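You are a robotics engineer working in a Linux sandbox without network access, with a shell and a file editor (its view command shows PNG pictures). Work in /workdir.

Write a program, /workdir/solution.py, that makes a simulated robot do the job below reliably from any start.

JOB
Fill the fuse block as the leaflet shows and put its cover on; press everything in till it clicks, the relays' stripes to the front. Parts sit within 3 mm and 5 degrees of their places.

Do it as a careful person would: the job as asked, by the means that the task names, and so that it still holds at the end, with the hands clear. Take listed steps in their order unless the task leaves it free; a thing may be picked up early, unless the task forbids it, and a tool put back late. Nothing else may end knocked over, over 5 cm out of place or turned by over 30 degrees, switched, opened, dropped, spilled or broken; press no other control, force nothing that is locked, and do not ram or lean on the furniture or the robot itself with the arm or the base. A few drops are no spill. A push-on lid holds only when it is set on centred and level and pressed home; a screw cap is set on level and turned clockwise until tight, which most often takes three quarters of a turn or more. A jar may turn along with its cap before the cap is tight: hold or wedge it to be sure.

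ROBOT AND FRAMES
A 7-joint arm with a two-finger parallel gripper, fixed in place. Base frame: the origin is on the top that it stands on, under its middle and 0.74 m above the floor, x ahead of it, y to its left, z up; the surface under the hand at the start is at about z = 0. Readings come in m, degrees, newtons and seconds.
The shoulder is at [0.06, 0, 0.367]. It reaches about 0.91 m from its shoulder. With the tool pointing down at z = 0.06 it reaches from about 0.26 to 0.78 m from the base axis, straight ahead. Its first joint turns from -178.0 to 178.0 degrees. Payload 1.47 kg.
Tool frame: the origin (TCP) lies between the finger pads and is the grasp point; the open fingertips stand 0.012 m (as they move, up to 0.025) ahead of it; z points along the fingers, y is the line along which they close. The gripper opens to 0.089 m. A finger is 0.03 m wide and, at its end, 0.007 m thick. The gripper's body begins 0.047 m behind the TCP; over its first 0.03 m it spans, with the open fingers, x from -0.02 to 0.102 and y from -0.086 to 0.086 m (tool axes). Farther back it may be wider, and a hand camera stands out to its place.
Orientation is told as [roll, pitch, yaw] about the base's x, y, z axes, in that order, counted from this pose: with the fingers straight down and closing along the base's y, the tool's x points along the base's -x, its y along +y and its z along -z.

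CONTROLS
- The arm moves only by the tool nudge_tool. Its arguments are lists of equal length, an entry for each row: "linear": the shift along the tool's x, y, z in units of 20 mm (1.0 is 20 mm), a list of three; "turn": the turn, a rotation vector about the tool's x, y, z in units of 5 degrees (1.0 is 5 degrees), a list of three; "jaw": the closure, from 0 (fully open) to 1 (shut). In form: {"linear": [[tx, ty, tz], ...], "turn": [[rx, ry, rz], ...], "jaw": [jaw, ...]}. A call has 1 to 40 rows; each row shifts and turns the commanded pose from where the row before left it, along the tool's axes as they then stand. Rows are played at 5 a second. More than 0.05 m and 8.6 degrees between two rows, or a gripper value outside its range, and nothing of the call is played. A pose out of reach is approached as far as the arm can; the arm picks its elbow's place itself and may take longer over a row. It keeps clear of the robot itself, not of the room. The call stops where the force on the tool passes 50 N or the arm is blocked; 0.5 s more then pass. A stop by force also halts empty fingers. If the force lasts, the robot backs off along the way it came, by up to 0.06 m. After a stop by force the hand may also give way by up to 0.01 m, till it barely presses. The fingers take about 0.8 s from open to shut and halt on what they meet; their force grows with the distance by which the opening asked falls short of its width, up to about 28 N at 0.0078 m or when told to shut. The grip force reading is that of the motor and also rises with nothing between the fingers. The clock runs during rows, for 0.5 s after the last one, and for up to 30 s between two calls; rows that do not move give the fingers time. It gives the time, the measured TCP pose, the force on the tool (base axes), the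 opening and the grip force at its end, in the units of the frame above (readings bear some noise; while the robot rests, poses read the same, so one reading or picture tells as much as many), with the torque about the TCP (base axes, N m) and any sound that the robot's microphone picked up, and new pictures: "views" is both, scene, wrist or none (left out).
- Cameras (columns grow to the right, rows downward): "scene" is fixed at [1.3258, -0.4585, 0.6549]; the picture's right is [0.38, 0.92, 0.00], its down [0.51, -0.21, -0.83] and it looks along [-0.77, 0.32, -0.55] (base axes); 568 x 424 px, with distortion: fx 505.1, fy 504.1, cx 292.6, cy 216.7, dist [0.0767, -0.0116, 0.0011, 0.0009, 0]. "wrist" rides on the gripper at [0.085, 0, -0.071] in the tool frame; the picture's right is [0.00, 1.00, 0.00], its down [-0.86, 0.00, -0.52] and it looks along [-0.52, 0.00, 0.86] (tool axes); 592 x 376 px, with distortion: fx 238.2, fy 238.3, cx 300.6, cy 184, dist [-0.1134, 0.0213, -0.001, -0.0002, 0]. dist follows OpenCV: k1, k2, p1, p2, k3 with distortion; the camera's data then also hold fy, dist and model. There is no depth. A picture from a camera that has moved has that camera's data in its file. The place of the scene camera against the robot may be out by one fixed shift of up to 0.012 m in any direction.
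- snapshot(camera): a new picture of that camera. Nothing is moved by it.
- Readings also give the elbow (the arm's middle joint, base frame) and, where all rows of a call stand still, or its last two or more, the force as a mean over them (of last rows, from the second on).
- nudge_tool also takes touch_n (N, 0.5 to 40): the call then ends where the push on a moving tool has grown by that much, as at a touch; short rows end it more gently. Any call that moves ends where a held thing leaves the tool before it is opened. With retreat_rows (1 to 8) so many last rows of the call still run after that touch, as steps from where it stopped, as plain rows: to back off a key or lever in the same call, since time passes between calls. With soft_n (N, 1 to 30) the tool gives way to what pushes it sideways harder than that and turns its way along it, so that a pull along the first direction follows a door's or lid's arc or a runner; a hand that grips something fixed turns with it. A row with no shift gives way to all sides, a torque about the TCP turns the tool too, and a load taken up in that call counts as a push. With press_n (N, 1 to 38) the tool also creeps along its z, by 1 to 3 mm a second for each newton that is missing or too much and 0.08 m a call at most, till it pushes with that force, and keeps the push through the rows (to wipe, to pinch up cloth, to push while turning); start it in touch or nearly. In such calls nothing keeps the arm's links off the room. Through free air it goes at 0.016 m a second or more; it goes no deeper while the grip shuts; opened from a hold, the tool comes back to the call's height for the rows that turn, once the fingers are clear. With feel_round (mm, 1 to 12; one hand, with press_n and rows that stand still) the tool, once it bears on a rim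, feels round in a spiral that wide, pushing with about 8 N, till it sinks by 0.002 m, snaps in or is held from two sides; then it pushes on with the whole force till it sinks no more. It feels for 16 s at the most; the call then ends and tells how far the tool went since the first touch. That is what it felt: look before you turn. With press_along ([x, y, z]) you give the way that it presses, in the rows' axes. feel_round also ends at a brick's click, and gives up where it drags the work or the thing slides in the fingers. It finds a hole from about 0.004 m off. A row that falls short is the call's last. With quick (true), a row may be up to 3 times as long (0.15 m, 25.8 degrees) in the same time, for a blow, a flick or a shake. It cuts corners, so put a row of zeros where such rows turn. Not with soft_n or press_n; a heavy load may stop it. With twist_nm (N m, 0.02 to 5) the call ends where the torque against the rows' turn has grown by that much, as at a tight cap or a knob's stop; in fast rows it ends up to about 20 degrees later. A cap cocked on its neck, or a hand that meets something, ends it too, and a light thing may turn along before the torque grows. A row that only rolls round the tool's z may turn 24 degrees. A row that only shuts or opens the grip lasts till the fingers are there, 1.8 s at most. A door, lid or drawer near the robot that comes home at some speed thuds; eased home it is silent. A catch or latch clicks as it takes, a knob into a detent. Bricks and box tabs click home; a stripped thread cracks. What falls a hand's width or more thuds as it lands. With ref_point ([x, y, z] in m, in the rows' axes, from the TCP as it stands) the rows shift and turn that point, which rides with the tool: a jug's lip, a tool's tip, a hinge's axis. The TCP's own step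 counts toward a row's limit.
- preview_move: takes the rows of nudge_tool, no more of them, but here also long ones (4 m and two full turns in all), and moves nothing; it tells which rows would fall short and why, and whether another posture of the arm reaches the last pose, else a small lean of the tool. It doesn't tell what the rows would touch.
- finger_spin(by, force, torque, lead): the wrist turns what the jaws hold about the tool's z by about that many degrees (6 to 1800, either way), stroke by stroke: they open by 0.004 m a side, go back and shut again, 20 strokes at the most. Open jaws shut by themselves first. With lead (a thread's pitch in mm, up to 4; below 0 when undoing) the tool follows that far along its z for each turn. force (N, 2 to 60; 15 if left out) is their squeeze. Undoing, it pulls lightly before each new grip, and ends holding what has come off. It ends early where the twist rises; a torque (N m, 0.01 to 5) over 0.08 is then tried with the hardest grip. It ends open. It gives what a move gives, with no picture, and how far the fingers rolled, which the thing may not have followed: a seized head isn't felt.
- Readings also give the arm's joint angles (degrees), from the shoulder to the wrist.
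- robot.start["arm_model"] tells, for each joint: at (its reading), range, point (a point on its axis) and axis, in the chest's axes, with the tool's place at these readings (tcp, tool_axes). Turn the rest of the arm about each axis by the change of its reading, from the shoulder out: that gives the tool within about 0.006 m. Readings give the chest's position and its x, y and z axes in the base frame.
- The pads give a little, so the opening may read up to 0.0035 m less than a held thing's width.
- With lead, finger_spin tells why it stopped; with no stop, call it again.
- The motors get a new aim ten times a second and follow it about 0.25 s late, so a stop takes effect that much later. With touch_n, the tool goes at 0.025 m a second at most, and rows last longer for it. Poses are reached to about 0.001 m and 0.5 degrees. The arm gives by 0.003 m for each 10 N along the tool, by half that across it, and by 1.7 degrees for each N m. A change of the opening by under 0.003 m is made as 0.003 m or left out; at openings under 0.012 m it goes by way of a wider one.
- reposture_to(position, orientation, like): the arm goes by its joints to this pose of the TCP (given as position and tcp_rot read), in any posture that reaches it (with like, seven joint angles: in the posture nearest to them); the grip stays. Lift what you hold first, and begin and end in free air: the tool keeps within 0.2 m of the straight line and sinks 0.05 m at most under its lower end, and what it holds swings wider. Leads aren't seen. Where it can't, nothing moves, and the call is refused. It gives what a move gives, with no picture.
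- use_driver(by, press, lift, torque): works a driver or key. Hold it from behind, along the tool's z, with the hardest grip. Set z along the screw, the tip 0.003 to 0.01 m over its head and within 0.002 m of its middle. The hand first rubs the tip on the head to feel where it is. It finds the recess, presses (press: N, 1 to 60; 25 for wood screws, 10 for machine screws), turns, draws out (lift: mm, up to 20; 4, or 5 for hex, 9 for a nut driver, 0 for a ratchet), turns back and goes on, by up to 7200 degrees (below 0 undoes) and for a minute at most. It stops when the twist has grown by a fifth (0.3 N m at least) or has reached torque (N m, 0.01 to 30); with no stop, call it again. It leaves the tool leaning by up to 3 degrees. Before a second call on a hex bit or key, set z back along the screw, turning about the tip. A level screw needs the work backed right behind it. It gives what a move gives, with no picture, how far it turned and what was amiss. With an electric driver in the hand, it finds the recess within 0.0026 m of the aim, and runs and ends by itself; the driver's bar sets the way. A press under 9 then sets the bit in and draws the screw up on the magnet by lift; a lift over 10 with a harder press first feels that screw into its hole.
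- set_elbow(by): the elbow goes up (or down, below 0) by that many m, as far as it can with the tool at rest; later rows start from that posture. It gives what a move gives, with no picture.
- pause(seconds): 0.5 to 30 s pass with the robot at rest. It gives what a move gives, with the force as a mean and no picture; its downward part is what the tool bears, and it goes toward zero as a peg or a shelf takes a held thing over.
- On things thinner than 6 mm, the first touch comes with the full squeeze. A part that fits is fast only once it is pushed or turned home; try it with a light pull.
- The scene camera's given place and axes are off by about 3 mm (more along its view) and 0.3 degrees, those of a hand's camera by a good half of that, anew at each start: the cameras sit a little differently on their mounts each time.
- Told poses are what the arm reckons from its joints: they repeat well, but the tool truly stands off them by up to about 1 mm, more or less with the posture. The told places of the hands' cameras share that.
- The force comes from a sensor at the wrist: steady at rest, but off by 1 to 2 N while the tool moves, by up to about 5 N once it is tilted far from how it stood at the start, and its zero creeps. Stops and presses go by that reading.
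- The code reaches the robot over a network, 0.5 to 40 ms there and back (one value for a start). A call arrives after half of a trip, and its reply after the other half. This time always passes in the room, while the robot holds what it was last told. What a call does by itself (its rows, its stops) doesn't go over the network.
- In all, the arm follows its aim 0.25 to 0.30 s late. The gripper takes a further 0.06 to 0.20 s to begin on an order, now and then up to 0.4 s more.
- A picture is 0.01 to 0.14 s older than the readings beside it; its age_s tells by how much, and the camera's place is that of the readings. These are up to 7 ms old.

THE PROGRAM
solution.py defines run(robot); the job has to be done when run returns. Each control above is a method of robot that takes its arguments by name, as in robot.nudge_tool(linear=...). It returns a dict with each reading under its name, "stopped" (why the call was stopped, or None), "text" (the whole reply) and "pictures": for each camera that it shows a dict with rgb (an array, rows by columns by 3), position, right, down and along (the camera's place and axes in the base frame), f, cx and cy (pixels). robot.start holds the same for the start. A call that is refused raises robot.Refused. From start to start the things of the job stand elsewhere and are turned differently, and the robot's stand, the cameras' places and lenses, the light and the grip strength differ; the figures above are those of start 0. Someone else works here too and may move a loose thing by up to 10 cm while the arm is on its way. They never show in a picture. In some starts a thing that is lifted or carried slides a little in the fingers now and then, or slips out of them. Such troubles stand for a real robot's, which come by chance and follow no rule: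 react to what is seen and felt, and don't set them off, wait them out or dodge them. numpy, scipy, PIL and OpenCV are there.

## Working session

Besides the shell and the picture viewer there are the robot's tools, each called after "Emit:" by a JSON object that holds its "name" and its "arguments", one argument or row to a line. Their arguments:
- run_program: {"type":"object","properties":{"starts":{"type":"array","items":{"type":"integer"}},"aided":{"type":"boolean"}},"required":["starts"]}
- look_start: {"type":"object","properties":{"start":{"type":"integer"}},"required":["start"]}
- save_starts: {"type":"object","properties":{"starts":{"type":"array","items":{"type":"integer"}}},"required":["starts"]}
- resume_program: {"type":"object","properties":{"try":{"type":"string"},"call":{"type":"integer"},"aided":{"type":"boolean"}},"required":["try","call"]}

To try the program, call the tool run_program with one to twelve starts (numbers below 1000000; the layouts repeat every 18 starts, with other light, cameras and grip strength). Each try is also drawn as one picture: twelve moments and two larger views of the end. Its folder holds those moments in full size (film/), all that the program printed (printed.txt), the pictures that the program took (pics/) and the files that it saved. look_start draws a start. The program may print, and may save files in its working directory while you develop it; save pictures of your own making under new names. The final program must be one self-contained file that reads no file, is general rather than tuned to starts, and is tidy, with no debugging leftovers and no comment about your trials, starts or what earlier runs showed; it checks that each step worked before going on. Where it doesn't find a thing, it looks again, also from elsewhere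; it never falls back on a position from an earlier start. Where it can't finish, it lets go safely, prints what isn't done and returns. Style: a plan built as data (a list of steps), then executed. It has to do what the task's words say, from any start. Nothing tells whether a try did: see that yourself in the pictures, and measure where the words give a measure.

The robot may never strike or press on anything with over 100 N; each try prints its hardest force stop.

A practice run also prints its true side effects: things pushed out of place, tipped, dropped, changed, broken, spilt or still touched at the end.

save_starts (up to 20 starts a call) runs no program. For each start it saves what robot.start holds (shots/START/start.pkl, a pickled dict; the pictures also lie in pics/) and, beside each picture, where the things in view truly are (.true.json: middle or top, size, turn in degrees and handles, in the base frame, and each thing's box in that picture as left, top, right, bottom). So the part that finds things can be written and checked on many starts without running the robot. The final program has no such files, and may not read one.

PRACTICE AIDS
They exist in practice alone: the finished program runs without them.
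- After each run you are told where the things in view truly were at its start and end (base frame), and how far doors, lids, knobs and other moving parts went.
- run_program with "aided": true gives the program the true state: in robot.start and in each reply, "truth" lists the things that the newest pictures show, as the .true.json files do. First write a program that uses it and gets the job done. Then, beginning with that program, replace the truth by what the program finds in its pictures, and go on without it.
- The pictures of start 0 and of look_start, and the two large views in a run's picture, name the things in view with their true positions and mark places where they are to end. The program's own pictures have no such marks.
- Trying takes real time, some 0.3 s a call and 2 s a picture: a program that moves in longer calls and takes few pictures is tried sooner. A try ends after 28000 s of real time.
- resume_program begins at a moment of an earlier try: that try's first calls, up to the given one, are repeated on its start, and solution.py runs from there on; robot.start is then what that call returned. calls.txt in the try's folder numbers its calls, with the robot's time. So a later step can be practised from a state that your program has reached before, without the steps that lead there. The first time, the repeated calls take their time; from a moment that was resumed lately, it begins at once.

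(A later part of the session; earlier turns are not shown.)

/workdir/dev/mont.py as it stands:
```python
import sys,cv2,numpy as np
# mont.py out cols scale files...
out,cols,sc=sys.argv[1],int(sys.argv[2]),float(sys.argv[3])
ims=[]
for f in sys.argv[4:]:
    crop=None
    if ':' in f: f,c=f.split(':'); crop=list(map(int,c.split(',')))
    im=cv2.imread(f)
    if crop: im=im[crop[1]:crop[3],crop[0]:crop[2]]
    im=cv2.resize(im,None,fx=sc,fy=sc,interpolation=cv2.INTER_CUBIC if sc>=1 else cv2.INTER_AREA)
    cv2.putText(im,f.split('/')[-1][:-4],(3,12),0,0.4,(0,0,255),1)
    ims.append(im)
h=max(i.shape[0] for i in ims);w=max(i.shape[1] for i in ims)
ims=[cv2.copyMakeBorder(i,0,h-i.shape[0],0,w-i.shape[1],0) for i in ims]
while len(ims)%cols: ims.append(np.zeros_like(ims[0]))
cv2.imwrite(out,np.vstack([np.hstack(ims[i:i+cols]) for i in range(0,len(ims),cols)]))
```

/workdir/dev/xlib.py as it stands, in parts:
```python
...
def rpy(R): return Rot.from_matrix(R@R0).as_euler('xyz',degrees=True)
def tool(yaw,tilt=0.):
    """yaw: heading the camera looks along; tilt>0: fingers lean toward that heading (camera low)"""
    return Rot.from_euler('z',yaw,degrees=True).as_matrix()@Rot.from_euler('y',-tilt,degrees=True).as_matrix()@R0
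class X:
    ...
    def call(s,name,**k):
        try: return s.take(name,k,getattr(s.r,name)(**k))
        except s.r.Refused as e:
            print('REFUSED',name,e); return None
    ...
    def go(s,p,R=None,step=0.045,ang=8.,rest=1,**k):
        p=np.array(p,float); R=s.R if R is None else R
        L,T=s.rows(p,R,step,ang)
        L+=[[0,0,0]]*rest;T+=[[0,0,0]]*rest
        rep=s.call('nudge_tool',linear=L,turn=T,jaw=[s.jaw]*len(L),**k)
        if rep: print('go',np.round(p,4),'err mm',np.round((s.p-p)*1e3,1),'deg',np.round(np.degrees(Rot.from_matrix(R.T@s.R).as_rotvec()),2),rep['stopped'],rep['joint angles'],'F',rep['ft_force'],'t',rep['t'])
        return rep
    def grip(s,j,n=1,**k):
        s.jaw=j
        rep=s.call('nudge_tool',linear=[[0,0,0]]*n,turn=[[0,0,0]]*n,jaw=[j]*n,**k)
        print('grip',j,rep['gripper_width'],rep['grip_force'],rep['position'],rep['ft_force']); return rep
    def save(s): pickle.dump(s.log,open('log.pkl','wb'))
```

```bash
cd /workdir; cat >> dev/xlib.py <<'EOF'
SH=np.array([0.06,0,0.367])
LO=np.radians([-175,-116,-175,-3,-175,-95,-175.]);HI=np.radians([175,118,175,181,175,178,175.])
def rot(axis,a):
    a=np.asarray(a,float);c,s=np.cos(a),np.sin(a);R=np.zeros(a.shape+(3,3));i,j=(axis+1)%3,(axis+2)%3
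    R[...,axis,axis]=1;R[...,i,i]=c;R[...,j,j]=c;R[...,i,j]=-s;R[...,j,i]=s;return R
LINK=np.array([[0,0,0],[0,0,0],[.0525,0,.293],[-.0775,0,.3425],[0,0,0],[-.076,0,.097],[0,0,.15]])
def chain(q):
    R=np.eye(3);p=np.broadcast_to(SH,q.shape[:-1]+(3,));Rs=[];ps=[]
    for i in range(7):
        R=R@rot(2-i%2,q[...,i]);Rs.append(R);ps.append(p);p=p+R@LINK[i]
    return Rs,ps,p,R*[-1,-1,1]
def ik_all(p,R):
    q7=np.radians(np.arange(-172,173,1.));R6=(R*[-1,-1,1])@rot(2,-q7)
    W=p-0.15*R[:,2]-R6@LINK[5];d=np.linalg.norm(W-SH,axis=1);a,b=LINK[2],LINK[3];La,Lb=np.linalg.norm(a),np.linalg.norm(b)
    with np.errstate(invalid='ignore'):
        q4=np.arctan2(a[0],a[2])-np.arctan2(b[0],b[2])+np.arccos((d*d-La*La-Lb*Lb)/(2*La*Lb))
        v4=-(rot(1,-q4)@a+b);v6=np.einsum('nji,nj->ni',R6,SH-W);out=[]
        for sg in (1,-1):
            q6=-np.arctan2(v6[:,0],v6[:,2])+sg*np.arccos(v4[:,2]/np.hypot(v6[:,0],v6[:,2]))
            u=np.einsum('nij,nj->ni',rot(1,q6),v6);q5=np.arctan2(0*q6,v4[:,0])-np.arctan2(u[:,1],u[:,0])
            R3=R6@rot(1,-q6)@rot(2,-q5)@rot(1,-q4)
            for s2 in (1,-1):
                q2=s2*np.arccos(R3[:,2,2]);q1=np.arctan2(s2*R3[:,1,2],s2*R3[:,0,2]);q3=np.arctan2(s2*R3[:,2,1],-s2*R3[:,2,0])
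                out.append(np.stack([q1,q2,q3,q4,q5,q6,q7],1))
    q=np.vstack(out);q=q[np.isfinite(q).all(1)];w=(q+np.pi)%(2*np.pi)-np.pi;w[:,3]=q[:,3]
    m=np.radians(4)
    return w[((w>LO+m)&(w<HI-m)).all(1)]
def ik(p,R):
    q=ik_all(p,R)
    if not len(q): return None
    c=q[:,2]**2+0.15*q[:,4]**2+(np.maximum(0,0.3-np.minimum(q-LO,HI-q))**2).sum(1)*20+0.3*(q[:,5]<0)
    return q[np.argmin(c)]
def jgo(s,p,R,views=None):
    p=np.array(p,float);q=ik(p,R)
    if q is None: print('no ik',p); return None
    rep=s.call('reposture_to',position=p.tolist(),orientation=rpy(R).tolist(),like=np.degrees(q).tolist())
    if rep: print('jgo',np.round(p,3),'err',np.round((s.p-p)*1e3,1),np.round(np.degrees(Rot.from_matrix(R.T@s.R).as_rotvec()),1),rep['stopped'],'dq',np.round(rep['joint angles']-np.degrees(q)),'q',np.round(np.degrees(q)),'t',rep['t'])
    if rep and views: rep=s.call('nudge_tool',linear=[[0,0,0]],turn=[[0,0,0]],jaw=[s.jaw],views=views)
    return rep
X.jgo=jgo
def viewpose(c,h,yaw,tilt):
    R=tool(yaw,tilt);al=R@np.array([-0.517,0,0.856]);cam=np.array(c)-al*h
    return cam-R@np.array([0.085,0,-0.0705]),R
EOF
cat > dev/e2.py <<'EOF'
def run(robot):
    x=X(robot)
    try:
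        def look(c,h,yaw,tilt,views='wrist'):
            p,R=viewpose(c,h,yaw,tilt)
            if np.linalg.norm(Rot.from_matrix(x.R.T@R).as_rotvec())>0.6 or np.linalg.norm(p-x.p)>0.15:
                x.go(x.p*[1,1,0]+[0,0,0.2]); x.jgo(p*[1,1,0]+[0,0,0.2],R)
                return x.go(p,R,views=views,rest=2)
            return x.jgo(p,R,views)
        B=np.array([0.44,-0.07,0.025])
        look(B,0.14,90,-28)
        look(B+[-0.04,0.03,0],0.10,90,-28)
        look(B+[0.04,-0.02,0],0.10,90,-28)
        look(B+[0,-0.03,0],0.16,90,15)
        look([0.625,-0.07,0.02],0.12,90,-28)
        look([0.25,-0.07,0.015],0.14,90,-28)
        look([0.25,-0.07,0.015],0.18,150,10)
        look([0.12,-0.07,0.08],0.25,170,10)
        look(B,0.15,180,-28)
        look(B+[0.06,0,0],0.18,180,20)
        look([0.461,-0.221,0.005],0.09,180,-28)
        look([0.461,-0.221,0.005],0.16,90,20)
        look([0.52,0.16,0.12],0.28,90,20)
        look([0.788,-0.232,0.04],0.20,13,0)
        look([0.788,-0.232,0.04],0.22,-40,25)
        # the hand from the side for the scene camera
        sc=robot.start['pictures']['scene'];P=sc['position']+0.52*sc['along']+0.06*sc['down']
        al=(P-sc['position'])/np.linalg.norm(P-sc['position'])
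        x.go(x.p*[1,1,0]+[0,0,0.3])
        for dz,yw in ((0,57),(0,147),(0,-123)):
            x.jgo([0.66,-0.3,0.27],tool(yw,0),'scene')
        x.grip(0.67,views='both')
    finally: x.save()
EOF
cat dev/xlib.py dev/e2.py > solution.py; python3 -c "
import sys; sys.path.insert(0,'dev')
from xlib import *
q=ik_all(np.array([.4,.1,.1]),tool(40,30)); _,_,p,R=chain(q); print(len(q),np.abs(p-[.4,.1,.1]).max(),np.abs(R-tool(40,30)).max())
"
```

```text
831 4.996003610813204e-16 1.5543122344752192e-15
```

Emit:
{"name": "run_program", "arguments": {
  "starts": [7]
}}

```text
start 7: the program ran to its end; ended at 88 s after 48 calls; force stops 2, the hardest at 50 N; side effects: none; picture: runs/004_start7/film.png
truly, at the start (base frame, m): blade fuse middle [0.499, 0.017, 0.004], turned -114.0 degrees; blade fuse middle [0.325, -0.127, 0.004], turned 89.0 degrees; blade fuse middle [0.336, -0.34, 0.004], turned 71.0 degrees; blade fuse middle [0.461, -0.221, 0.004], turned -179.0 degrees; blade fuse middle [0.239, -0.296, 0.004], turned -27.0 degrees; blade fuse middle [0.536, -0.243, 0.004], turned -77.0 degrees; blade fuse middle [0.36, -0.244, 0.004], turned 85.0 degrees; blade fuse middle [0.155, -0.141, 0.004], turned -16.0 degrees; plug-in relay middle [0.625, -0.132, 0.025], turned 0.0 degrees; plug-in relay middle [0.625, -0.008, 0.025], turned 0.0 degrees; plug-in relay middle [0.625, -0.07, 0.025], turned 0.0 degrees; fuse cover middle [0.788, -0.232, 0.03], turned 103.0 degrees
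truly, at the end (base frame, m): blade fuse middle [0.499, 0.017, 0.004], turned -114.0 degrees; blade fuse middle [0.325, -0.127, 0.004], turned 89.0 degrees; blade fuse middle [0.336, -0.34, 0.004], turned 71.0 degrees; blade fuse middle [0.461, -0.221, 0.004], turned -179.0 degrees; blade fuse middle [0.239, -0.296, 0.004], turned -27.0 degrees; blade fuse middle [0.536, -0.243, 0.004], turned -77.0 degrees; blade fuse middle [0.36, -0.244, 0.004], turned 85.0 degrees; blade fuse middle [0.155, -0.141, 0.004], turned -16.0 degrees; plug-in relay middle [0.625, -0.132, 0.025], turned 0.0 degrees; plug-in relay middle [0.625, -0.008, 0.025], turned 0.0 degrees; plug-in relay middle [0.625, -0.07, 0.025], turned 0.0 degrees; fuse cover middle [0.788, -0.232, 0.03], turned 103.0 degrees
at 50 N (the readings are from after the stop); the commanded pose is now the measured one [-26.9, 32.1, -4.2, 133.7, 122.4, 18.9, -150.4] F [-1.9, -0.1, 4.6] t 49.0
go [ 0.4251 -0.2218  0.2   ] err mm [-0.6  0.6 -0.1] deg [-0.5 -0.   0. ] None [-28.7, -3.4, -1.7, 150.9, 59.9, 15.5, -86.5] F [-0.1, 0.1, 0.5] t 50.6
jgo [ 0.461 -0.242  0.2  ] err [ 0.  -0.1  0.2] [0.  0.2 0.1] None dq [-0. -0.  0.  0. -0. -0.  0.] q [-40.  18.   3. 115.  17.  61.  42.] t 53.8
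go [ 0.461  -0.2416  0.0682] err mm [ 0.   1.1 -0.4] deg [-0.1  0.  -0. ] None [-39.8, 34.3, 3.2, 116.0, 20.3, 44.0, 36.6] F [0.1, 0.1, -0.2] t 55.4
go [ 0.461  -0.2405  0.2   ] err mm [-0.7 -0.8  0.2] deg [0.  0.1 0. ] None [-38.9, 18.0, 1.1, 115.1, 17.6, 60.6, 41.7] F [0.3, 0.1, -0.5] t 56.8
jgo [0.52  0.046 0.2  ] err [0.3 0.6 0. ] [0.1 0.3 0.1] None dq [ 0.  0.  0.  0. -0. -0.  0.] q [ -4.  10.   2. 128.  28.  46.  68.] t 58.3
go [0.52   0.046  0.2585] err mm [-0.7 -0.7  0.4] deg [-0.17 -0.2  -0.19] None [-3.9, 4.3, 1.3, 125.0, 24.8, 54.6, 71.9] F [0.1, 0.1, -0.2] t 59.7
go [0.5193 0.0453 0.2   ] err mm [ 0.6 -0.5 -0.4] deg [-0.1  0.   0. ] None [-3.7, 10.5, 1.8, 127.8, 28.0, 46.2, 67.4] F [0.0, 0.1, 0.0] t 60.9
no ik [ 0.77007159 -0.2361391   0.2       ]
go [ 0.7701 -0.2361  0.1407] err mm [-17.3  17.2   3.7] deg [-1.05 -1.26 -4.51] None [-15.1, 78.7, -15.4, 21.9, 17.0, 79.8, 141.3] F [-0.1, -0.3, -0.1] t 63.7
go [ 0.7528 -0.2189  0.2   ] err mm [-2.3  1.2 -9.7] deg [ 0.2 -0.3 -0.1] None [-16.9, 71.7, -4.8, 26.8, 6.2, 80.8, 143.1] F [-0.4, -0.1, 0.5] t 64.7
jgo [ 0.73  -0.183  0.2  ] err [-0.6  0.7 -0.7] [-0.1  0.1  0.2] None dq [-1. -0.  1.  0. -1.  0.  1.] q [ -10.   38.   -4.   93.  -19.   28. -138.] t 70.9
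go [ 0.7299 -0.1833  0.1346] err mm [ 0.5 -0.7  0.4] deg [ 0.03 -0.2  -0.36] None [-10.3, 45.4, -4.7, 92.2, -22.1, 21.3, -134.1] F [0.2, -0.3, 0.5] t 72.3
go [ 0.7304 -0.184   0.3   ] err mm [0.4 0.1 0.9] deg [ 0.  -0.1  0. ] None [-13.6, 30.4, 1.0, 87.9, -18.3, 40.4, -141.4] F [0.0, -0.4, 0.6] t 73.9
jgo [ 0.66 -0.3   0.27] err [ 0.3  0.1 -0.7] [-0.1 -0.   0.2] None dq [ 1.  0. -1. -0.  1.  0. -0.] q [-26.  45.  -1.  61.   1.  74.  96.] t 79.3
jgo [ 0.66 -0.3   0.27] err [0.2 0.  0. ] [-0.1 -0.   0.1] None dq [-0.  0.  1. -0. -1.  0.  0.] q [-26.  45.  -1.  61.   1.  74.   6.] t 82.6
jgo [ 0.66 -0.3   0.27] err [ 0.5  0.1 -0.4] [-0.2 -0.1  0.1] None dq [-1. -0.  2.  0. -1. -0.  1.] q [-26.  45.  -1.  61.   1.  74. -84.] t 85.9
grip 0.67 0.0296 0.0 [0.6605, -0.2999, 0.2698] [0.3, -0.2, 0.0]
```

```bash
cd /workdir/runs/004_start7; head -32 printed.txt | cut -c1-260; ls pics | grep png | tr '\n' ' '
```

```text
go [ 0.3193 -0.3302  0.2   ] err mm [-0.1  0.2  0. ] deg [-0.1 -0.  -0. ] None [-54.1, 2.0, 2.2, 137.7, -0.2, 40.3, 128.3] F [0.1, -0.1, 0.2] t 1.2
jgo [ 0.44  -0.036  0.2  ] err [0.2 0.5 0.2] [-0.   0.2 -0.4] None dq [-57.   0.  58.  -0.   1.  -0.  -1.] q [ 36.  -1. -28. 143. -39.  49. 126.] t 3.7
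go [ 0.44   -0.0357  0.0626] err mm [-0.3 -0.7 -0.6] deg [-0.09 -0.1   0.18] None [-17.0, 25.4, 20.7, 138.2, -66.3, 40.6, 152.5] F [0.1, -0.2, 0.7] t 5.5
jgo [ 0.4   -0.004  0.023] err [-0.6 -0.2  0.3] [-0.   0.   0.1] None dq [ 1.  0. -1.  0.  1. -1. -0.] q [ 19.  29. -10. 143. -59.  27. 158.] t 7.0
jgo [ 0.48  -0.054  0.023] err [-54.4  38.4  -0.5] [ 0.1 -0.1  0.1] the force on the tool passed its limit at 50 N (the readings are from after the stop); the commanded pose is now the measured one dq [11. -4. -5.  9.  0. -3.  8.] q [  7.  35.  -6. 130. -58.  
go [ 0.4248 -0.0152  0.2   ] err mm [ 0.  -0.1 -0.3] deg [0. 0. 0.] None [16.4, -2.7, -5.5, 144.7, -37.1, 50.1, 128.3] F [-0.1, -0.2, 0.6] t 11.1
jgo [ 0.44  -0.115  0.2  ] err [ 0.2  0.1 -0.1] [-0.1 -0.  -0. ] None dq [ 4.  0. -4. -0.  0.  0.  0.] q [-31.   2.   8. 137.  18.  48.  54.] t 13.3
go [ 0.44   -0.115   0.0898] err mm [-0.4  0.3 -0.5] deg [-0.2  0.1  0. ] None [-31.2, 19.2, 9.6, 138.4, 21.4, 30.3, 48.7] F [0.2, 0.2, -0.2] t 14.9
go [ 0.4396 -0.1147  0.2   ] err mm [-0.4 -0.8  0.9] deg [ 0.1  0.  -0. ] None [-30.7, 1.9, 7.7, 136.9, 17.9, 48.6, 54.2] F [-0.1, 0.1, 0.1] t 16.3
jgo [ 0.625 -0.035  0.2  ] err [0.3 0.5 0.1] [ 0.  -0.1 -0. ] None dq [ 1.  0. -1.  0.  0. -0. -0.] q [  7.  29.  -1. 101. -33.  57. 116.] t 18.3
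go [ 0.625  -0.0346  0.0377] err mm [-0.6 -1.2  0.1] deg [ 0.  -0.1 -0. ] None [7.7, 48.4, -3.9, 98.8, -38.6, 42.3, 126.2] F [0.2, -0.5, 0.5] t 20.1
go [ 0.6244 -0.0358  0.2   ] err mm [0.  0.6 0.2] deg [ 0.1 -0.1  0. ] None [7.7, 29.0, -2.2, 101.7, -32.4, 56.8, 115.5] F [0.1, 0.0, 0.3] t 21.6
jgo [ 0.25  -0.036  0.2  ] err [-0.4  0.2 -0.2] [-0.   0.   0.1] None dq [-3.  0.  3.  0.  2. -1. -2.] q [ 31. -46. -16. 176. -41.  67. 134.] t 23.9
go [ 0.25   -0.0357  0.0526] err mm [ 0.9 -0.1  0.9] deg [0.05 0.1  0.09] None [38.4, 11.4, -32.8, 169.3, -79.5, 22.2, 175.4] F [0.3, -0.2, 0.6] t 25.8
go [ 0.2509 -0.0358  0.2   ] err mm [ 0.2 -0.2 -0.6] deg [ 0.  -0.1  0. ] None [39.4, -47.6, -24.9, 175.4, -46.8, 71.0, 138.5] F [0.3, -0.4, 0.5] t 27.4
jgo [ 0.269 -0.081  0.2  ] err [ 0.2 -0.2  0.1] [-0.2  0.  -0.2] None dq [-0.  0.  0. -0. -0.  0. -0.] q [-22. -30.  -1. 166.   1.  54.   7.] t 30.8
go [ 0.2694 -0.0812  0.0959] err mm [-0.2 -0.2 -0. ] deg [0.23 0.1  0.2 ] None [-20.3, -4.5, -1.6, 169.7, 3.7, 24.6, 4.8] F [0.1, -0.1, 0.0] t 32.3
REFUSED reposture_to it found no way there; nothing moved
go [ 0.2692 -0.0814  0.2   ] err mm [0.  0.9 0. ] deg [ 0.1 -0.  -0. ] None [-21.2, -30.7, -1.4, 166.1, 1.1, 54.3, 7.2] F [0.2, 0.0, 0.0] t 33.8
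jgo [ 0.406 -0.07   0.2  ] err [-0.2 -0.3 -0.1] [ 0.   0.  -0.1] None dq [ 2. -0. -2.  0. -2. -0.  1.] q [ -6. -17.   5. 168.  61.   2. -61.] t 35.8
go [ 0.4062 -0.07    0.0726] err mm [0.5 0.  0.5] deg [-0.01 -0.1  -0.18] None [21.7, 17.8, -27.4, 150.0, 146.3, 16.9, -147.8] F [-0.2, 0.2, 0.6] t 37.9
go [ 0.4067 -0.07    0.2   ] err mm [-0.7 -0.1 -0.6] deg [-0.23  0.1   0.44] None [-3.6, -17.1, 2.5, 168.5, 58.7, 1.2, -59.2] F [-0.2, 0.2, 0.5] t 39.9
jgo [ 0.536 -0.07   0.2  ] err [ 0.  -0.4  0.1] [0.  0.2 0.1] None dq [ 1. -0. -1.  0.  1. -0. -0.] q [ -7.  26.  -0. 102.  -3.  72.  -6.] t 42.0
go [ 0.5362 -0.07    0.1008] err mm [-0.8  0.1  0. ] deg [ 0.1 -0.1  0. ] None [-6.2, 36.1, -1.2, 104.3, -2.0, 59.6, -6.0] F [0.3, -0.2, -0.2] t 43.6
go [ 0.5354 -0.0699  0.2   ] err mm [0.3 0.8 0.1] deg [ 0.   0.1 -0. ] None [-6.0, 25.9, -1.3, 102.1, -2.0, 71.9, -6.4] F [0.3, -0.2, -0.2] t 45.0
jgo [ 0.424 -0.221  0.2  ] err [-0.7 -0.1  0.3] [0.2 0.  0.2] None dq [ 1. -0. -1.  0. -0.  0.  0.] q [-31.  -4.   0. 151.  60.  16. -87.] t 47.3
go [ 0.424  -0.221  -0.0073] err mm [ 1.1 -0.8 33.2] deg [ 0.25 -0.1  -0.09] stopped in row 6: the force on the tool passed its limit at 50 N (the readings are from after the stop); the commanded pose is now the measured one [-26.9, 32.1, -4.2, 133.7, 122.4, 1
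go [ 0.4251 -0.2218  0.2   ] err mm [-0.6  0.6 -0.1] deg [-0.5 -0.   0. ] None [-28.7, -3.4, -1.7, 150.9, 59.9, 15.5, -86.5] F [-0.1, 0.1, 0.5] t 50.6
jgo [ 0.461 -0.242  0.2  ] err [ 0.  -0.1  0.2] [0.  0.2 0.1] None dq [-0. -0.  0.  0. -0. -0.  0.] q [-40.  18.   3. 115.  17.  61.  42.] t 53.8
go [ 0.461  -0.2416  0.0682] err mm [ 0.   1.1 -0.4] deg [-0.1  0.  -0. ] None [-39.8, 34.3, 3.2, 116.0, 20.3, 44.0, 36.6] F [0.1, 0.1, -0.2] t 55.4
go [ 0.461  -0.2405  0.2   ] err mm [-0.7 -0.8  0.2] deg [0.  0.1 0. ] None [-38.9, 18.0, 1.1, 115.1, 17.6, 60.6, 41.7] F [0.3, 0.1, -0.5] t 56.8
jgo [0.52  0.046 0.2  ] err [0.3 0.6 0. ] [0.1 0.3 0.1] None dq [ 0.  0.  0.  0. -0. -0.  0.] q [ -4.  10.   2. 128.  28.  46.  68.] t 58.3
000_scene.png 000_wrist.png 003_wrist.png 006_wrist.png 008_wrist.png 012_wrist.png 016_wrist.png 020_wrist.png 024_wrist.png 029_wrist.png 033_wrist.png 037_wrist.png 041_wrist.png 045_wrist.png 047_wrist.png 052_wrist.png 056_scene.png 058_scene.png 060_scene.png 061_scene.png 061_wrist.png 
```

View /workdir/runs/004_start7/film.png

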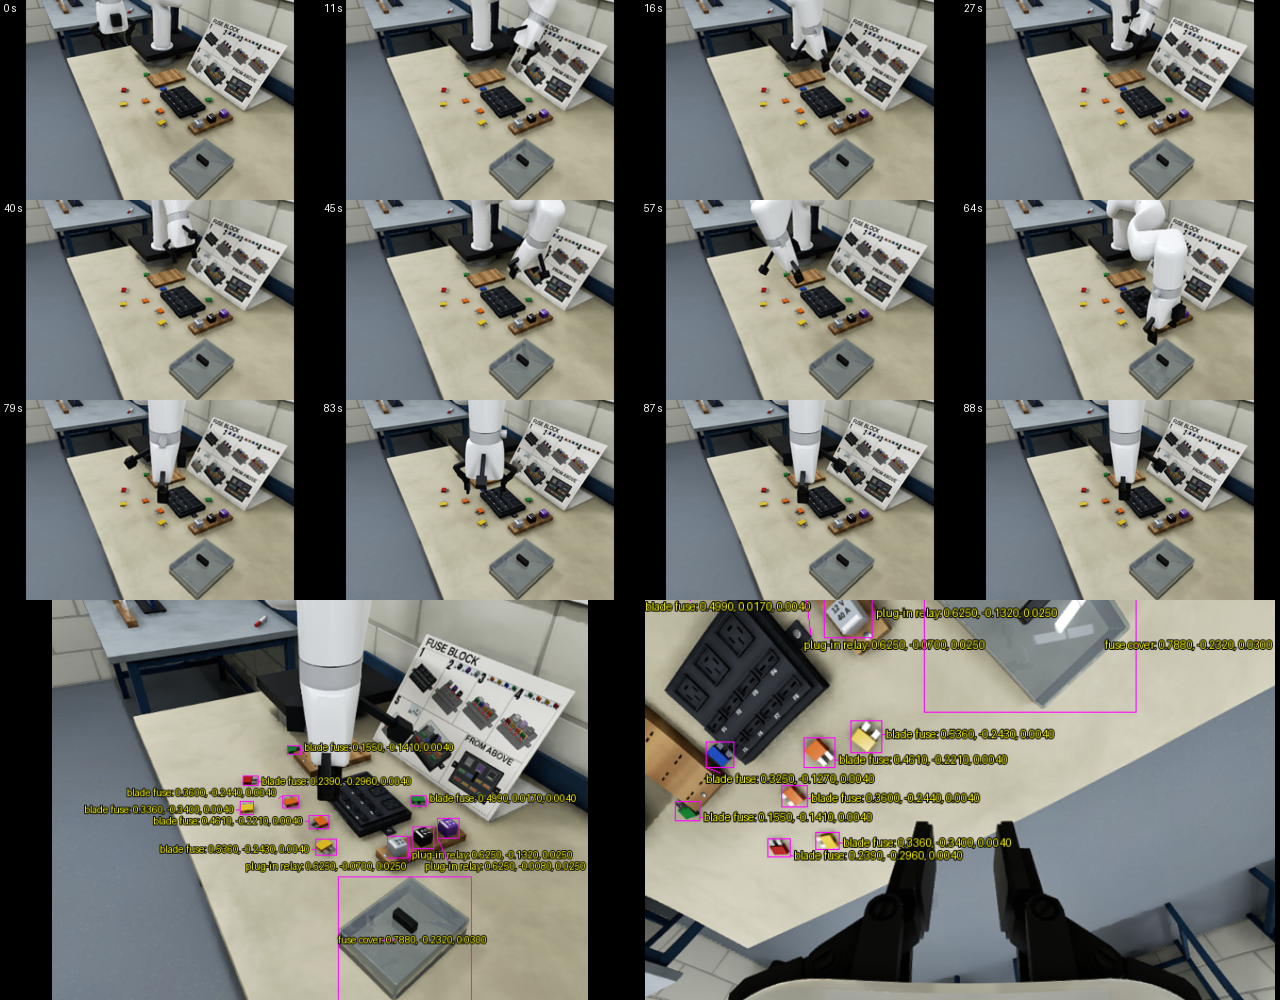

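```bash
cd /workdir; P=runs/004_start7/pics; python3 dev/mont.py v/a.png 2 1.35 $P/003_wrist.png $P/006_wrist.png $P/012_wrist.png $P/020_wrist.png $P/024_wrist.png $P/045_wrist.png; python3 dev/mont.py v/b.png 3 2.4 $P/056_scene.png:170,0,400,230 $P/058_scene.png:170,0,400,230 $P/061_scene.png:170,0,400,230
```

```text
(no output)
```

View /workdir/v/a.png

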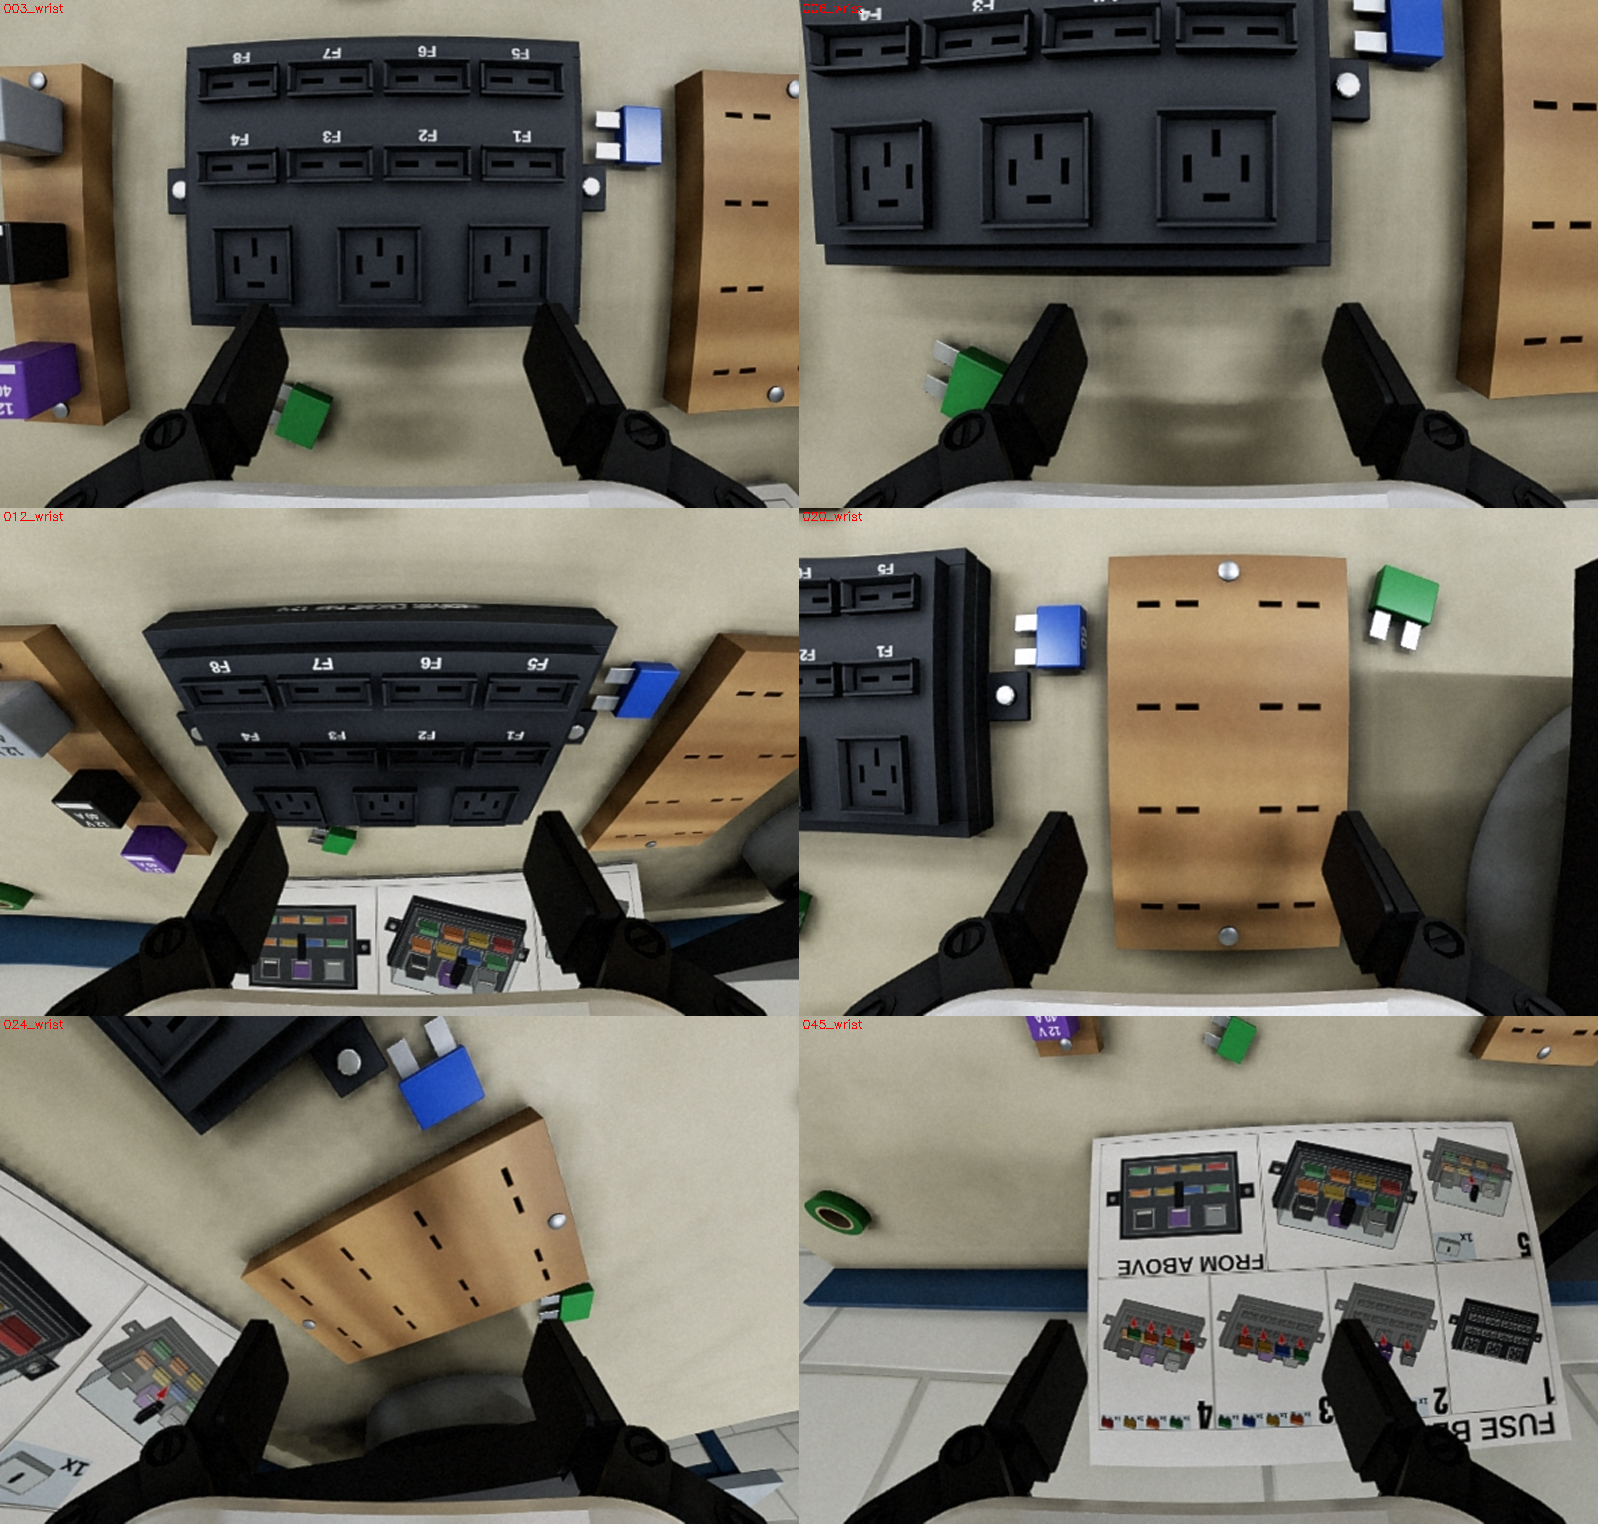

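View /workdir/v/b.png

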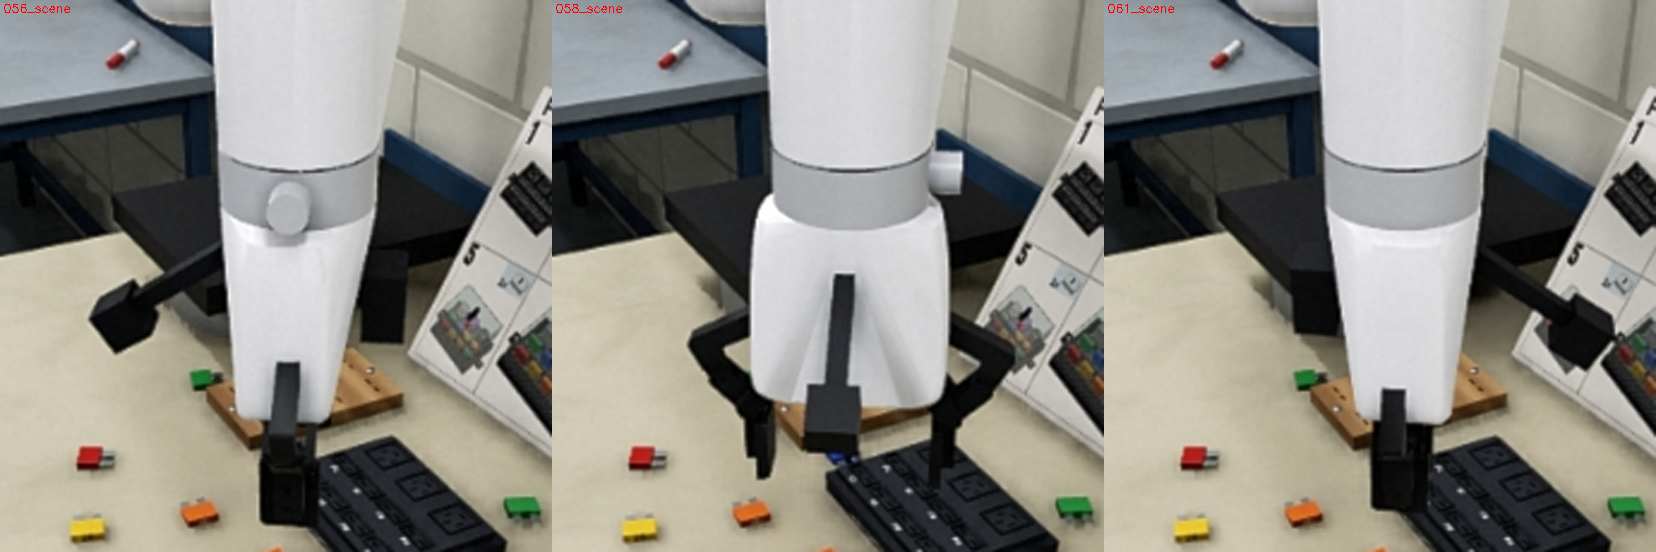

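```bash
cd /workdir; cat > dev/vis.py <<'EOF'
import numpy as np, cv2, json, pickle
np.set_printoptions(precision=4,suppress=True,linewidth=160)
class Cam:
    def __init__(s,d):
        s.rgb=d['rgb'];s.p=np.array(d['position'],float);M=np.array([d['right'],d['down'],d['along']],float).T
        u,_,vt=np.linalg.svd(M);s.R=u@vt
        s.f=np.array([d['f'],d.get('fy',d['f'])]);s.c=np.array([d['cx'],d['cy']]);s.dist=np.array(d.get('dist',np.zeros(5)),float)
    def proj(s,P):
        c=(np.asarray(P,float)-s.p)@s.R;z=np.maximum(c[...,2],1e-6);x=c[...,0]/z;y=c[...,1]/z;r=np.minimum(x*x+y*y,4);k1,k2,p1,p2,k3=s.dist
        g=1+r*(k1+r*(k2+r*k3))
        return np.stack([x*g+2*p1*x*y+p2*(r+2*x*x),y*g+p1*(r+2*y*y)+2*p2*x*y],-1)*s.f+s.c
    def ray(s,uv):
        uv=np.asarray(uv,float);K=np.array([[s.f[0],0,s.c[0]],[0,s.f[1],s.c[1]],[0,0,1]])
        n=cv2.undistortPointsIter(uv.reshape(-1,1,2),K,s.dist,None,None,(3,40,1e-9)).reshape(uv.shape)
        d=np.concatenate([n,np.ones(n.shape[:-1]+(1,))],-1)@s.R.T
        return d/np.linalg.norm(d,axis=-1,keepdims=True)
    def hit(s,uv,z,n=(0,0,1.)):
        d=s.ray(uv);n=np.array(n);return s.p+d*((z-s.p@n)/(d@n))[...,None]
    def ortho(s,c,half,res,z,yaw=0):
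        xs=np.arange(-half[0],half[0]+res/2,res);ys=np.arange(half[1],-half[1]-res/2,-res);X,Y=np.meshgrid(xs,ys)
        cs,sn=np.cos(yaw),np.sin(yaw)
        uv=s.proj(np.stack([c[0]+cs*X-sn*Y,c[1]+sn*X+cs*Y,X*0+z],-1)).astype(np.float32)
        return cv2.remap(s.rgb,uv[...,0],uv[...,1],cv2.INTER_CUBIC)
def load(path):
    d=json.load(open(path+'.json'));d['rgb']=cv2.imread(path+'.png')[...,::-1].copy();return Cam(d)
def tri(obs):
    A=np.zeros((3,3));b=np.zeros(3)
    for c,uv in obs:
        d=c.ray(np.array(uv,float));M=np.eye(3)-np.outer(d,d);A+=M;b+=M@c.p
    P=np.linalg.solve(A,b);return P,[round(float(np.linalg.norm(c.proj(P)-uv)),1) for c,uv in obs]
def grid(im,half,res,step=0.01,c=(0,0)):
    im=im.copy();H,W=im.shape[:2]
    for k in range(-100,100):
        x=int(round((k*step-c[0]+half[0])/res));y=int(round((half[1]-k*step+c[1])/res))
        if 0<=x<W: cv2.line(im,(x,0),(x,8),(255,0,0));cv2.line(im,(x,H-8),(x,H),(255,0,0));cv2.putText(im,'%d'%round(k*step*1e3),(x-8,20),0,0.33,(255,0,0),1)
        if 0<=y<H: cv2.line(im,(0,y),(8,y),(255,0,0));cv2.line(im,(W-8,y),(W,y),(255,0,0));cv2.putText(im,'%d'%round(k*step*1e3),(10,y+4),0,0.33,(255,0,0),1)
    return im
def save(name,im): cv2.imwrite(name,np.ascontiguousarray(im[...,::-1]))
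EOF
cat > dev/m1.py <<'EOF'
import sys;sys.path.insert(0,'dev')
from vis import *
P='runs/004_start7/pics/'
C={k:load(P+k+'_wrist') for k in '003 006 012 016 020 024 029 033 037 041 045'.split()}
def sweep(a,b,c,half,zs,name):
    best=[]
    for z in zs:
        A=C[a].ortho(c,half,0.00025,z).mean(2).astype(np.float32);B=C[b].ortho(c,(half[0]+0.003,half[1]+.003),0.00025,z).mean(2).astype(np.float32)
        m=cv2.matchTemplate(B,A,cv2.TM_CCOEFF_NORMED);_,mx,_,l=cv2.minMaxLoc(m)
        best.append((round(z*1e3,1),round(mx,2),(l[0]-12)/4,(l[1]-12)/4))
    print(name,a,b,[x for x in best if abs(x[2])<1.1 and abs(x[3])<1.1])
for k,uv in (('003',(380/1.35,265/1.35)),('003',(428/1.35,137/1.35)),('020',(429/1.35,247/1.35))): print(C[k].hit(uv,0.028))
EOF
python3 dev/m1.py
cat >> dev/m1.py <<'EOF'
im=C['003'].ortho((0.45,-0.07),(0.11,0.075),0.00015,0.028)
im=np.clip((im/255.)**0.8*255*2.0,0,255).astype(np.uint8)
save('v/a.png',grid(im,(0.11,0.075),0.00015))
EOF
python3 dev/m1.py >/dev/null
```

```text
[ 0.45   -0.0639  0.028 ]
[ 0.4294 -0.1178  0.028 ]
[ 0.2408 -0.0717  0.028 ]
```

View /workdir/v/a.png

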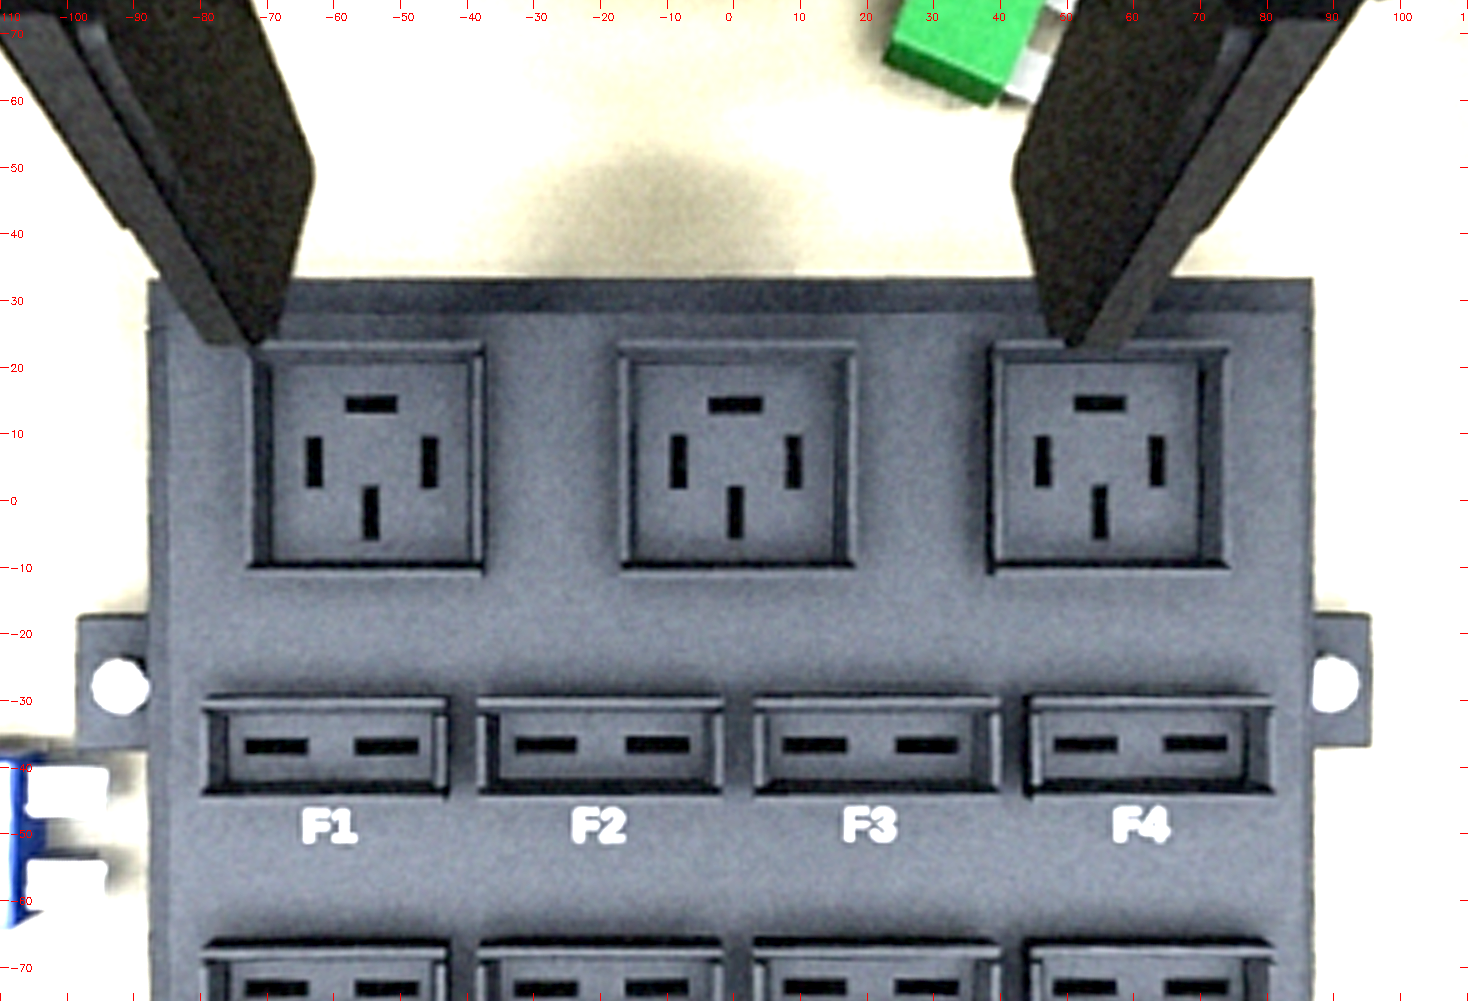

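```bash
cd /workdir; cat > dev/m2.py <<'EOF'
import sys;sys.path.insert(0,'dev')
from vis import *
from scipy.optimize import least_squares
from scipy.spatial.transform import Rotation as Rot
import copy
P='runs/004_start7/pics/'
C={k:load(P+k+'_wrist') for k in '003 006 012 016 020 024 029 033 041'.split()}
for k in '001 004 005 006 008'.split(): C['o'+k]=load('runs/003_start7/pics/'+k+'_wrist')
def feats(m):
    bx,by,bz,fp,y1,y2,bl,rp,ry,rd,rd2,hx,hy,hz,hpx,hpy=m
    F=[]
    for y in (y1,y2):
        for i in range(4):
            for s in (-1,1): F.append((bx+(i-1.5)*fp+s*bl,by+y,bz,.0094,.0022))
    for i in range(3):
        x=bx+(i-1)*rp
        F+=[(x-rd,by+ry,bz,.0022,.0078),(x+rd,by+ry,bz,.0022,.0078),(x,by+ry+rd,bz,.0078,.0022),(x,by+ry-rd2,bz,.0022,.0078)]
    for i in range(2):
        for j in range(4):
            for s in (-1,1): F.append((hx+(i-.5)*hpx+s*bl,hy+(j-1.5)*hpy,hz,.0094,.0022))
    return np.array(F)
m0=np.array([.45,-.098,.029,.040,-.009,-.045,.0081,.054,.034,.0085,.0075,.24,-.07,.018,.05,.044])
def corr(c,e):
    d=copy.copy(c);d.p=c.p+c.R@e[:3];d.R=c.R@Rot.from_rotvec(e[3:]).as_matrix();return d
e0=np.zeros(6)
for it,rad in enumerate((24,12,8)):
    obs=[]
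    F=feats(m0)
    for k,c in C.items():
        c=corr(c,e0)
        for i,f in enumerate(F):
            uv=c.proj(f[:3])
            if not(10<uv[0]<580 and 10<uv[1]<330): continue
            if (i<28 and c.ray(uv)[2]>-0.8): continue
            r=0.0002;r2=rad if i>=28 else min(rad,10);hw=np.round((f[3:]/2+0.0012)/r)*r
            im=c.ortho(f[:2],hw+r2*r,r,f[2]).mean(2).astype(np.float32)
            X,Y=np.meshgrid(np.arange(-hw[0],hw[0]+r/2,r),np.arange(-hw[1],hw[1]+r/2,r))
            T=cv2.GaussianBlur(1-((abs(X)<f[3]/2)&(abs(Y)<f[4]/2)).astype(np.float32),(0,0),2)
            M=cv2.matchTemplate(im,T,cv2.TM_CCOEFF_NORMED);M=cv2.resize(M,None,fx=5,fy=5,interpolation=cv2.INTER_CUBIC);_,mx,_,l=cv2.minMaxLoc(M)
            if mx>0.8: obs.append((k,i,c.proj(f[:3]+np.array([((l[0]-2)/5-r2)*r,-((l[1]-2)/5-r2)*r,0]))))
    def res(v):
        F=feats(v[:16]);cs={k:corr(c,v[16:22]) for k,c in C.items()}
        return np.concatenate([cs[k].proj(F[i,:3])-uv for k,i,uv in obs])
    s=least_squares(res,np.r_[m0,e0],loss='soft_l1',f_scale=0.5,x_scale=1e-3);m0=s.x[:16];e0=s.x[16:]
    print(len(obs),np.round(m0*1e3,2),np.round(e0[:3]*1e3,2),np.round(np.degrees(e0[3:]),2),np.median(abs(s.fun)))
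r=s.fun.reshape(-1,2)
for k in C:
    ii=[j for j,o in enumerate(obs) if o[0]==k]
    if ii: print(k,len(ii),r[ii].mean(0),r[ii].std(0))
pickle.dump(e0,open('dev/e7.pkl','wb'))
EOF
python3 dev/m2.py
```

```text
229 [449.58 -86.    27.46  40.09 -20.66 -56.68   8.29  54.06  21.42   8.55   7.6  239.37 -70.45  17.26  52.03  44.09] [ 0.72 -0.24  1.9 ] [ 0.04 -0.08  0.14] 0.16073750263568343
228 [ 449.57 -175.32   27.46   40.08   68.65   32.64    8.28   54.06  110.74    8.55    7.6   239.38  -70.45   17.28   52.02   44.08] [ 0.71 -0.24  1.91] [ 0.04 -0.08  0.14] 0.16468184971451194
228 [ 449.58 -270.18   27.46   40.08  163.51  127.5     8.28   54.05  205.6     8.55    7.6   239.38  -70.44   17.27   52.03   44.08] [ 0.72 -0.24  1.92] [ 0.04 -0.08  0.14] 0.16701893712364324
003 35 [0.12   0.0911] [0.1591 0.1247]
006 16 [-0.1094 -0.1566] [0.1658 0.177 ]
012 16 [-0.0816 -0.1786] [0.161  0.2491]
020 16 [ 0.0104 -0.5709] [0.1724 0.1592]
024 16 [-0.3732  0.1793] [0.1179 0.1058]
029 26 [-0.0503  0.246 ] [0.1217 0.1521]
033 15 [ 0.0063 -0.0593] [0.0885 0.1384]
041 1 [-0.072  -0.0496] [0. 0.]
o001 36 [ 0.1839 -0.0456] [0.1157 0.1579]
o004 23 [0.12   0.1592] [0.2329 0.1844]
o005 17 [-0.2602  0.1341] [0.1218 0.113 ]
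o006 11 [ 0.3456 -0.327 ] [0.3001 0.1542]
```

```bash
cd /workdir; cat >> dev/vis.py <<'EOF'
from scipy.spatial.transform import Rotation as Rot
import copy
def corr(c,e):
    d=copy.copy(c);d.p=c.p+c.R@e[:3];d.R=c.R@Rot.from_rotvec(e[3:]).as_matrix();return d
def boxedges(c,size,R=np.eye(3)):
    S=np.array([[i,j,k] for i in(-1,1) for j in(-1,1) for k in(-1,1)]);V=np.array(c)+(S*np.array(size)/2)@R.T
    return [(V[a],V[b]) for a in range(8) for b in range(a) if (S[a]!=S[b]).sum()==1]
def overlay(c,edges,sc=3,crop=None,gain=1.,col=(255,0,0)):
    im=cv2.resize(np.clip((c.rgb/255.)**(1/gain)*255,0,255).astype(np.uint8),None,fx=sc,fy=sc,interpolation=cv2.INTER_CUBIC)
    for a,b in edges:
        P=np.linspace(a,b,20)
        if ((P-c.p)@c.R[:,2]).min()<0.02: continue
        uv=(c.proj(P)+.5)*sc-.5
        cv2.polylines(im,[np.round(uv*16).astype(np.int32)],False,col,1,cv2.LINE_AA,4)
    if crop: im=im[int(crop[1]*sc):int(crop[3]*sc),int(crop[0]*sc):int(crop[2]*sc)]
    return np.ascontiguousarray(im)
def tile(ims,cols):
    h=max(i.shape[0] for i in ims);w=max(i.shape[1] for i in ims)
    ims=[cv2.copyMakeBorder(i,0,h-i.shape[0],0,w-i.shape[1],0) for i in ims]
    while len(ims)%cols: ims.append(np.zeros_like(ims[0]))
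    return np.vstack([np.hstack(ims[i:i+cols]) for i in range(0,len(ims),cols)])
EOF
cat > dev/m3.py <<'EOF'
import sys;sys.path.insert(0,'dev')
from vis import *
P='runs/004_start7/pics/';e=pickle.load(open('dev/e7.pkl','rb'))
C={k:corr(load(P+k+'_wrist'),e) for k in '003 006 012 016 020 024 029 033 041 045 052'.split()}
B=np.array([.4496,-.1007,0])
E=boxedges(B+[0,0,.009],[.176,.124,.018])+boxedges(B+[0,0,.0227],[.168,.116,.0095])
for x,y in((-.06,-.042),(.06,-.042),(.06,-.006),(-.06,-.006)): E+=boxedges(B+[x,y,.0305],[.0355,.0152,.006])
for x in(-.054,.054): E+=boxedges(B+[x,.036,.0305],[.0345,.0345,.006])
E+=boxedges([.2394,-.0704,.0086],[.1,.18,.0172])+boxedges([.6246,-.0704,.0086],[.05,.18,.0172])
for y in(-.1324,-.0704,-.0084): E+=boxedges([.6246,y,.0305],[.028,.028,.025])
save('v/a.png',tile([overlay(C['012'],E,2.6,(0,50,592,280),1.8),overlay(C['020'],E,2.6,(0,20,440,340),1.8)],1))
save('v/b.png',tile([overlay(C['033'],E,3,(30,0,560,250),1.8),overlay(C['016'],E,3,(30,0,560,250),1.4)],1))
EOF
python3 dev/m3.py
```

```text
(no output)
```

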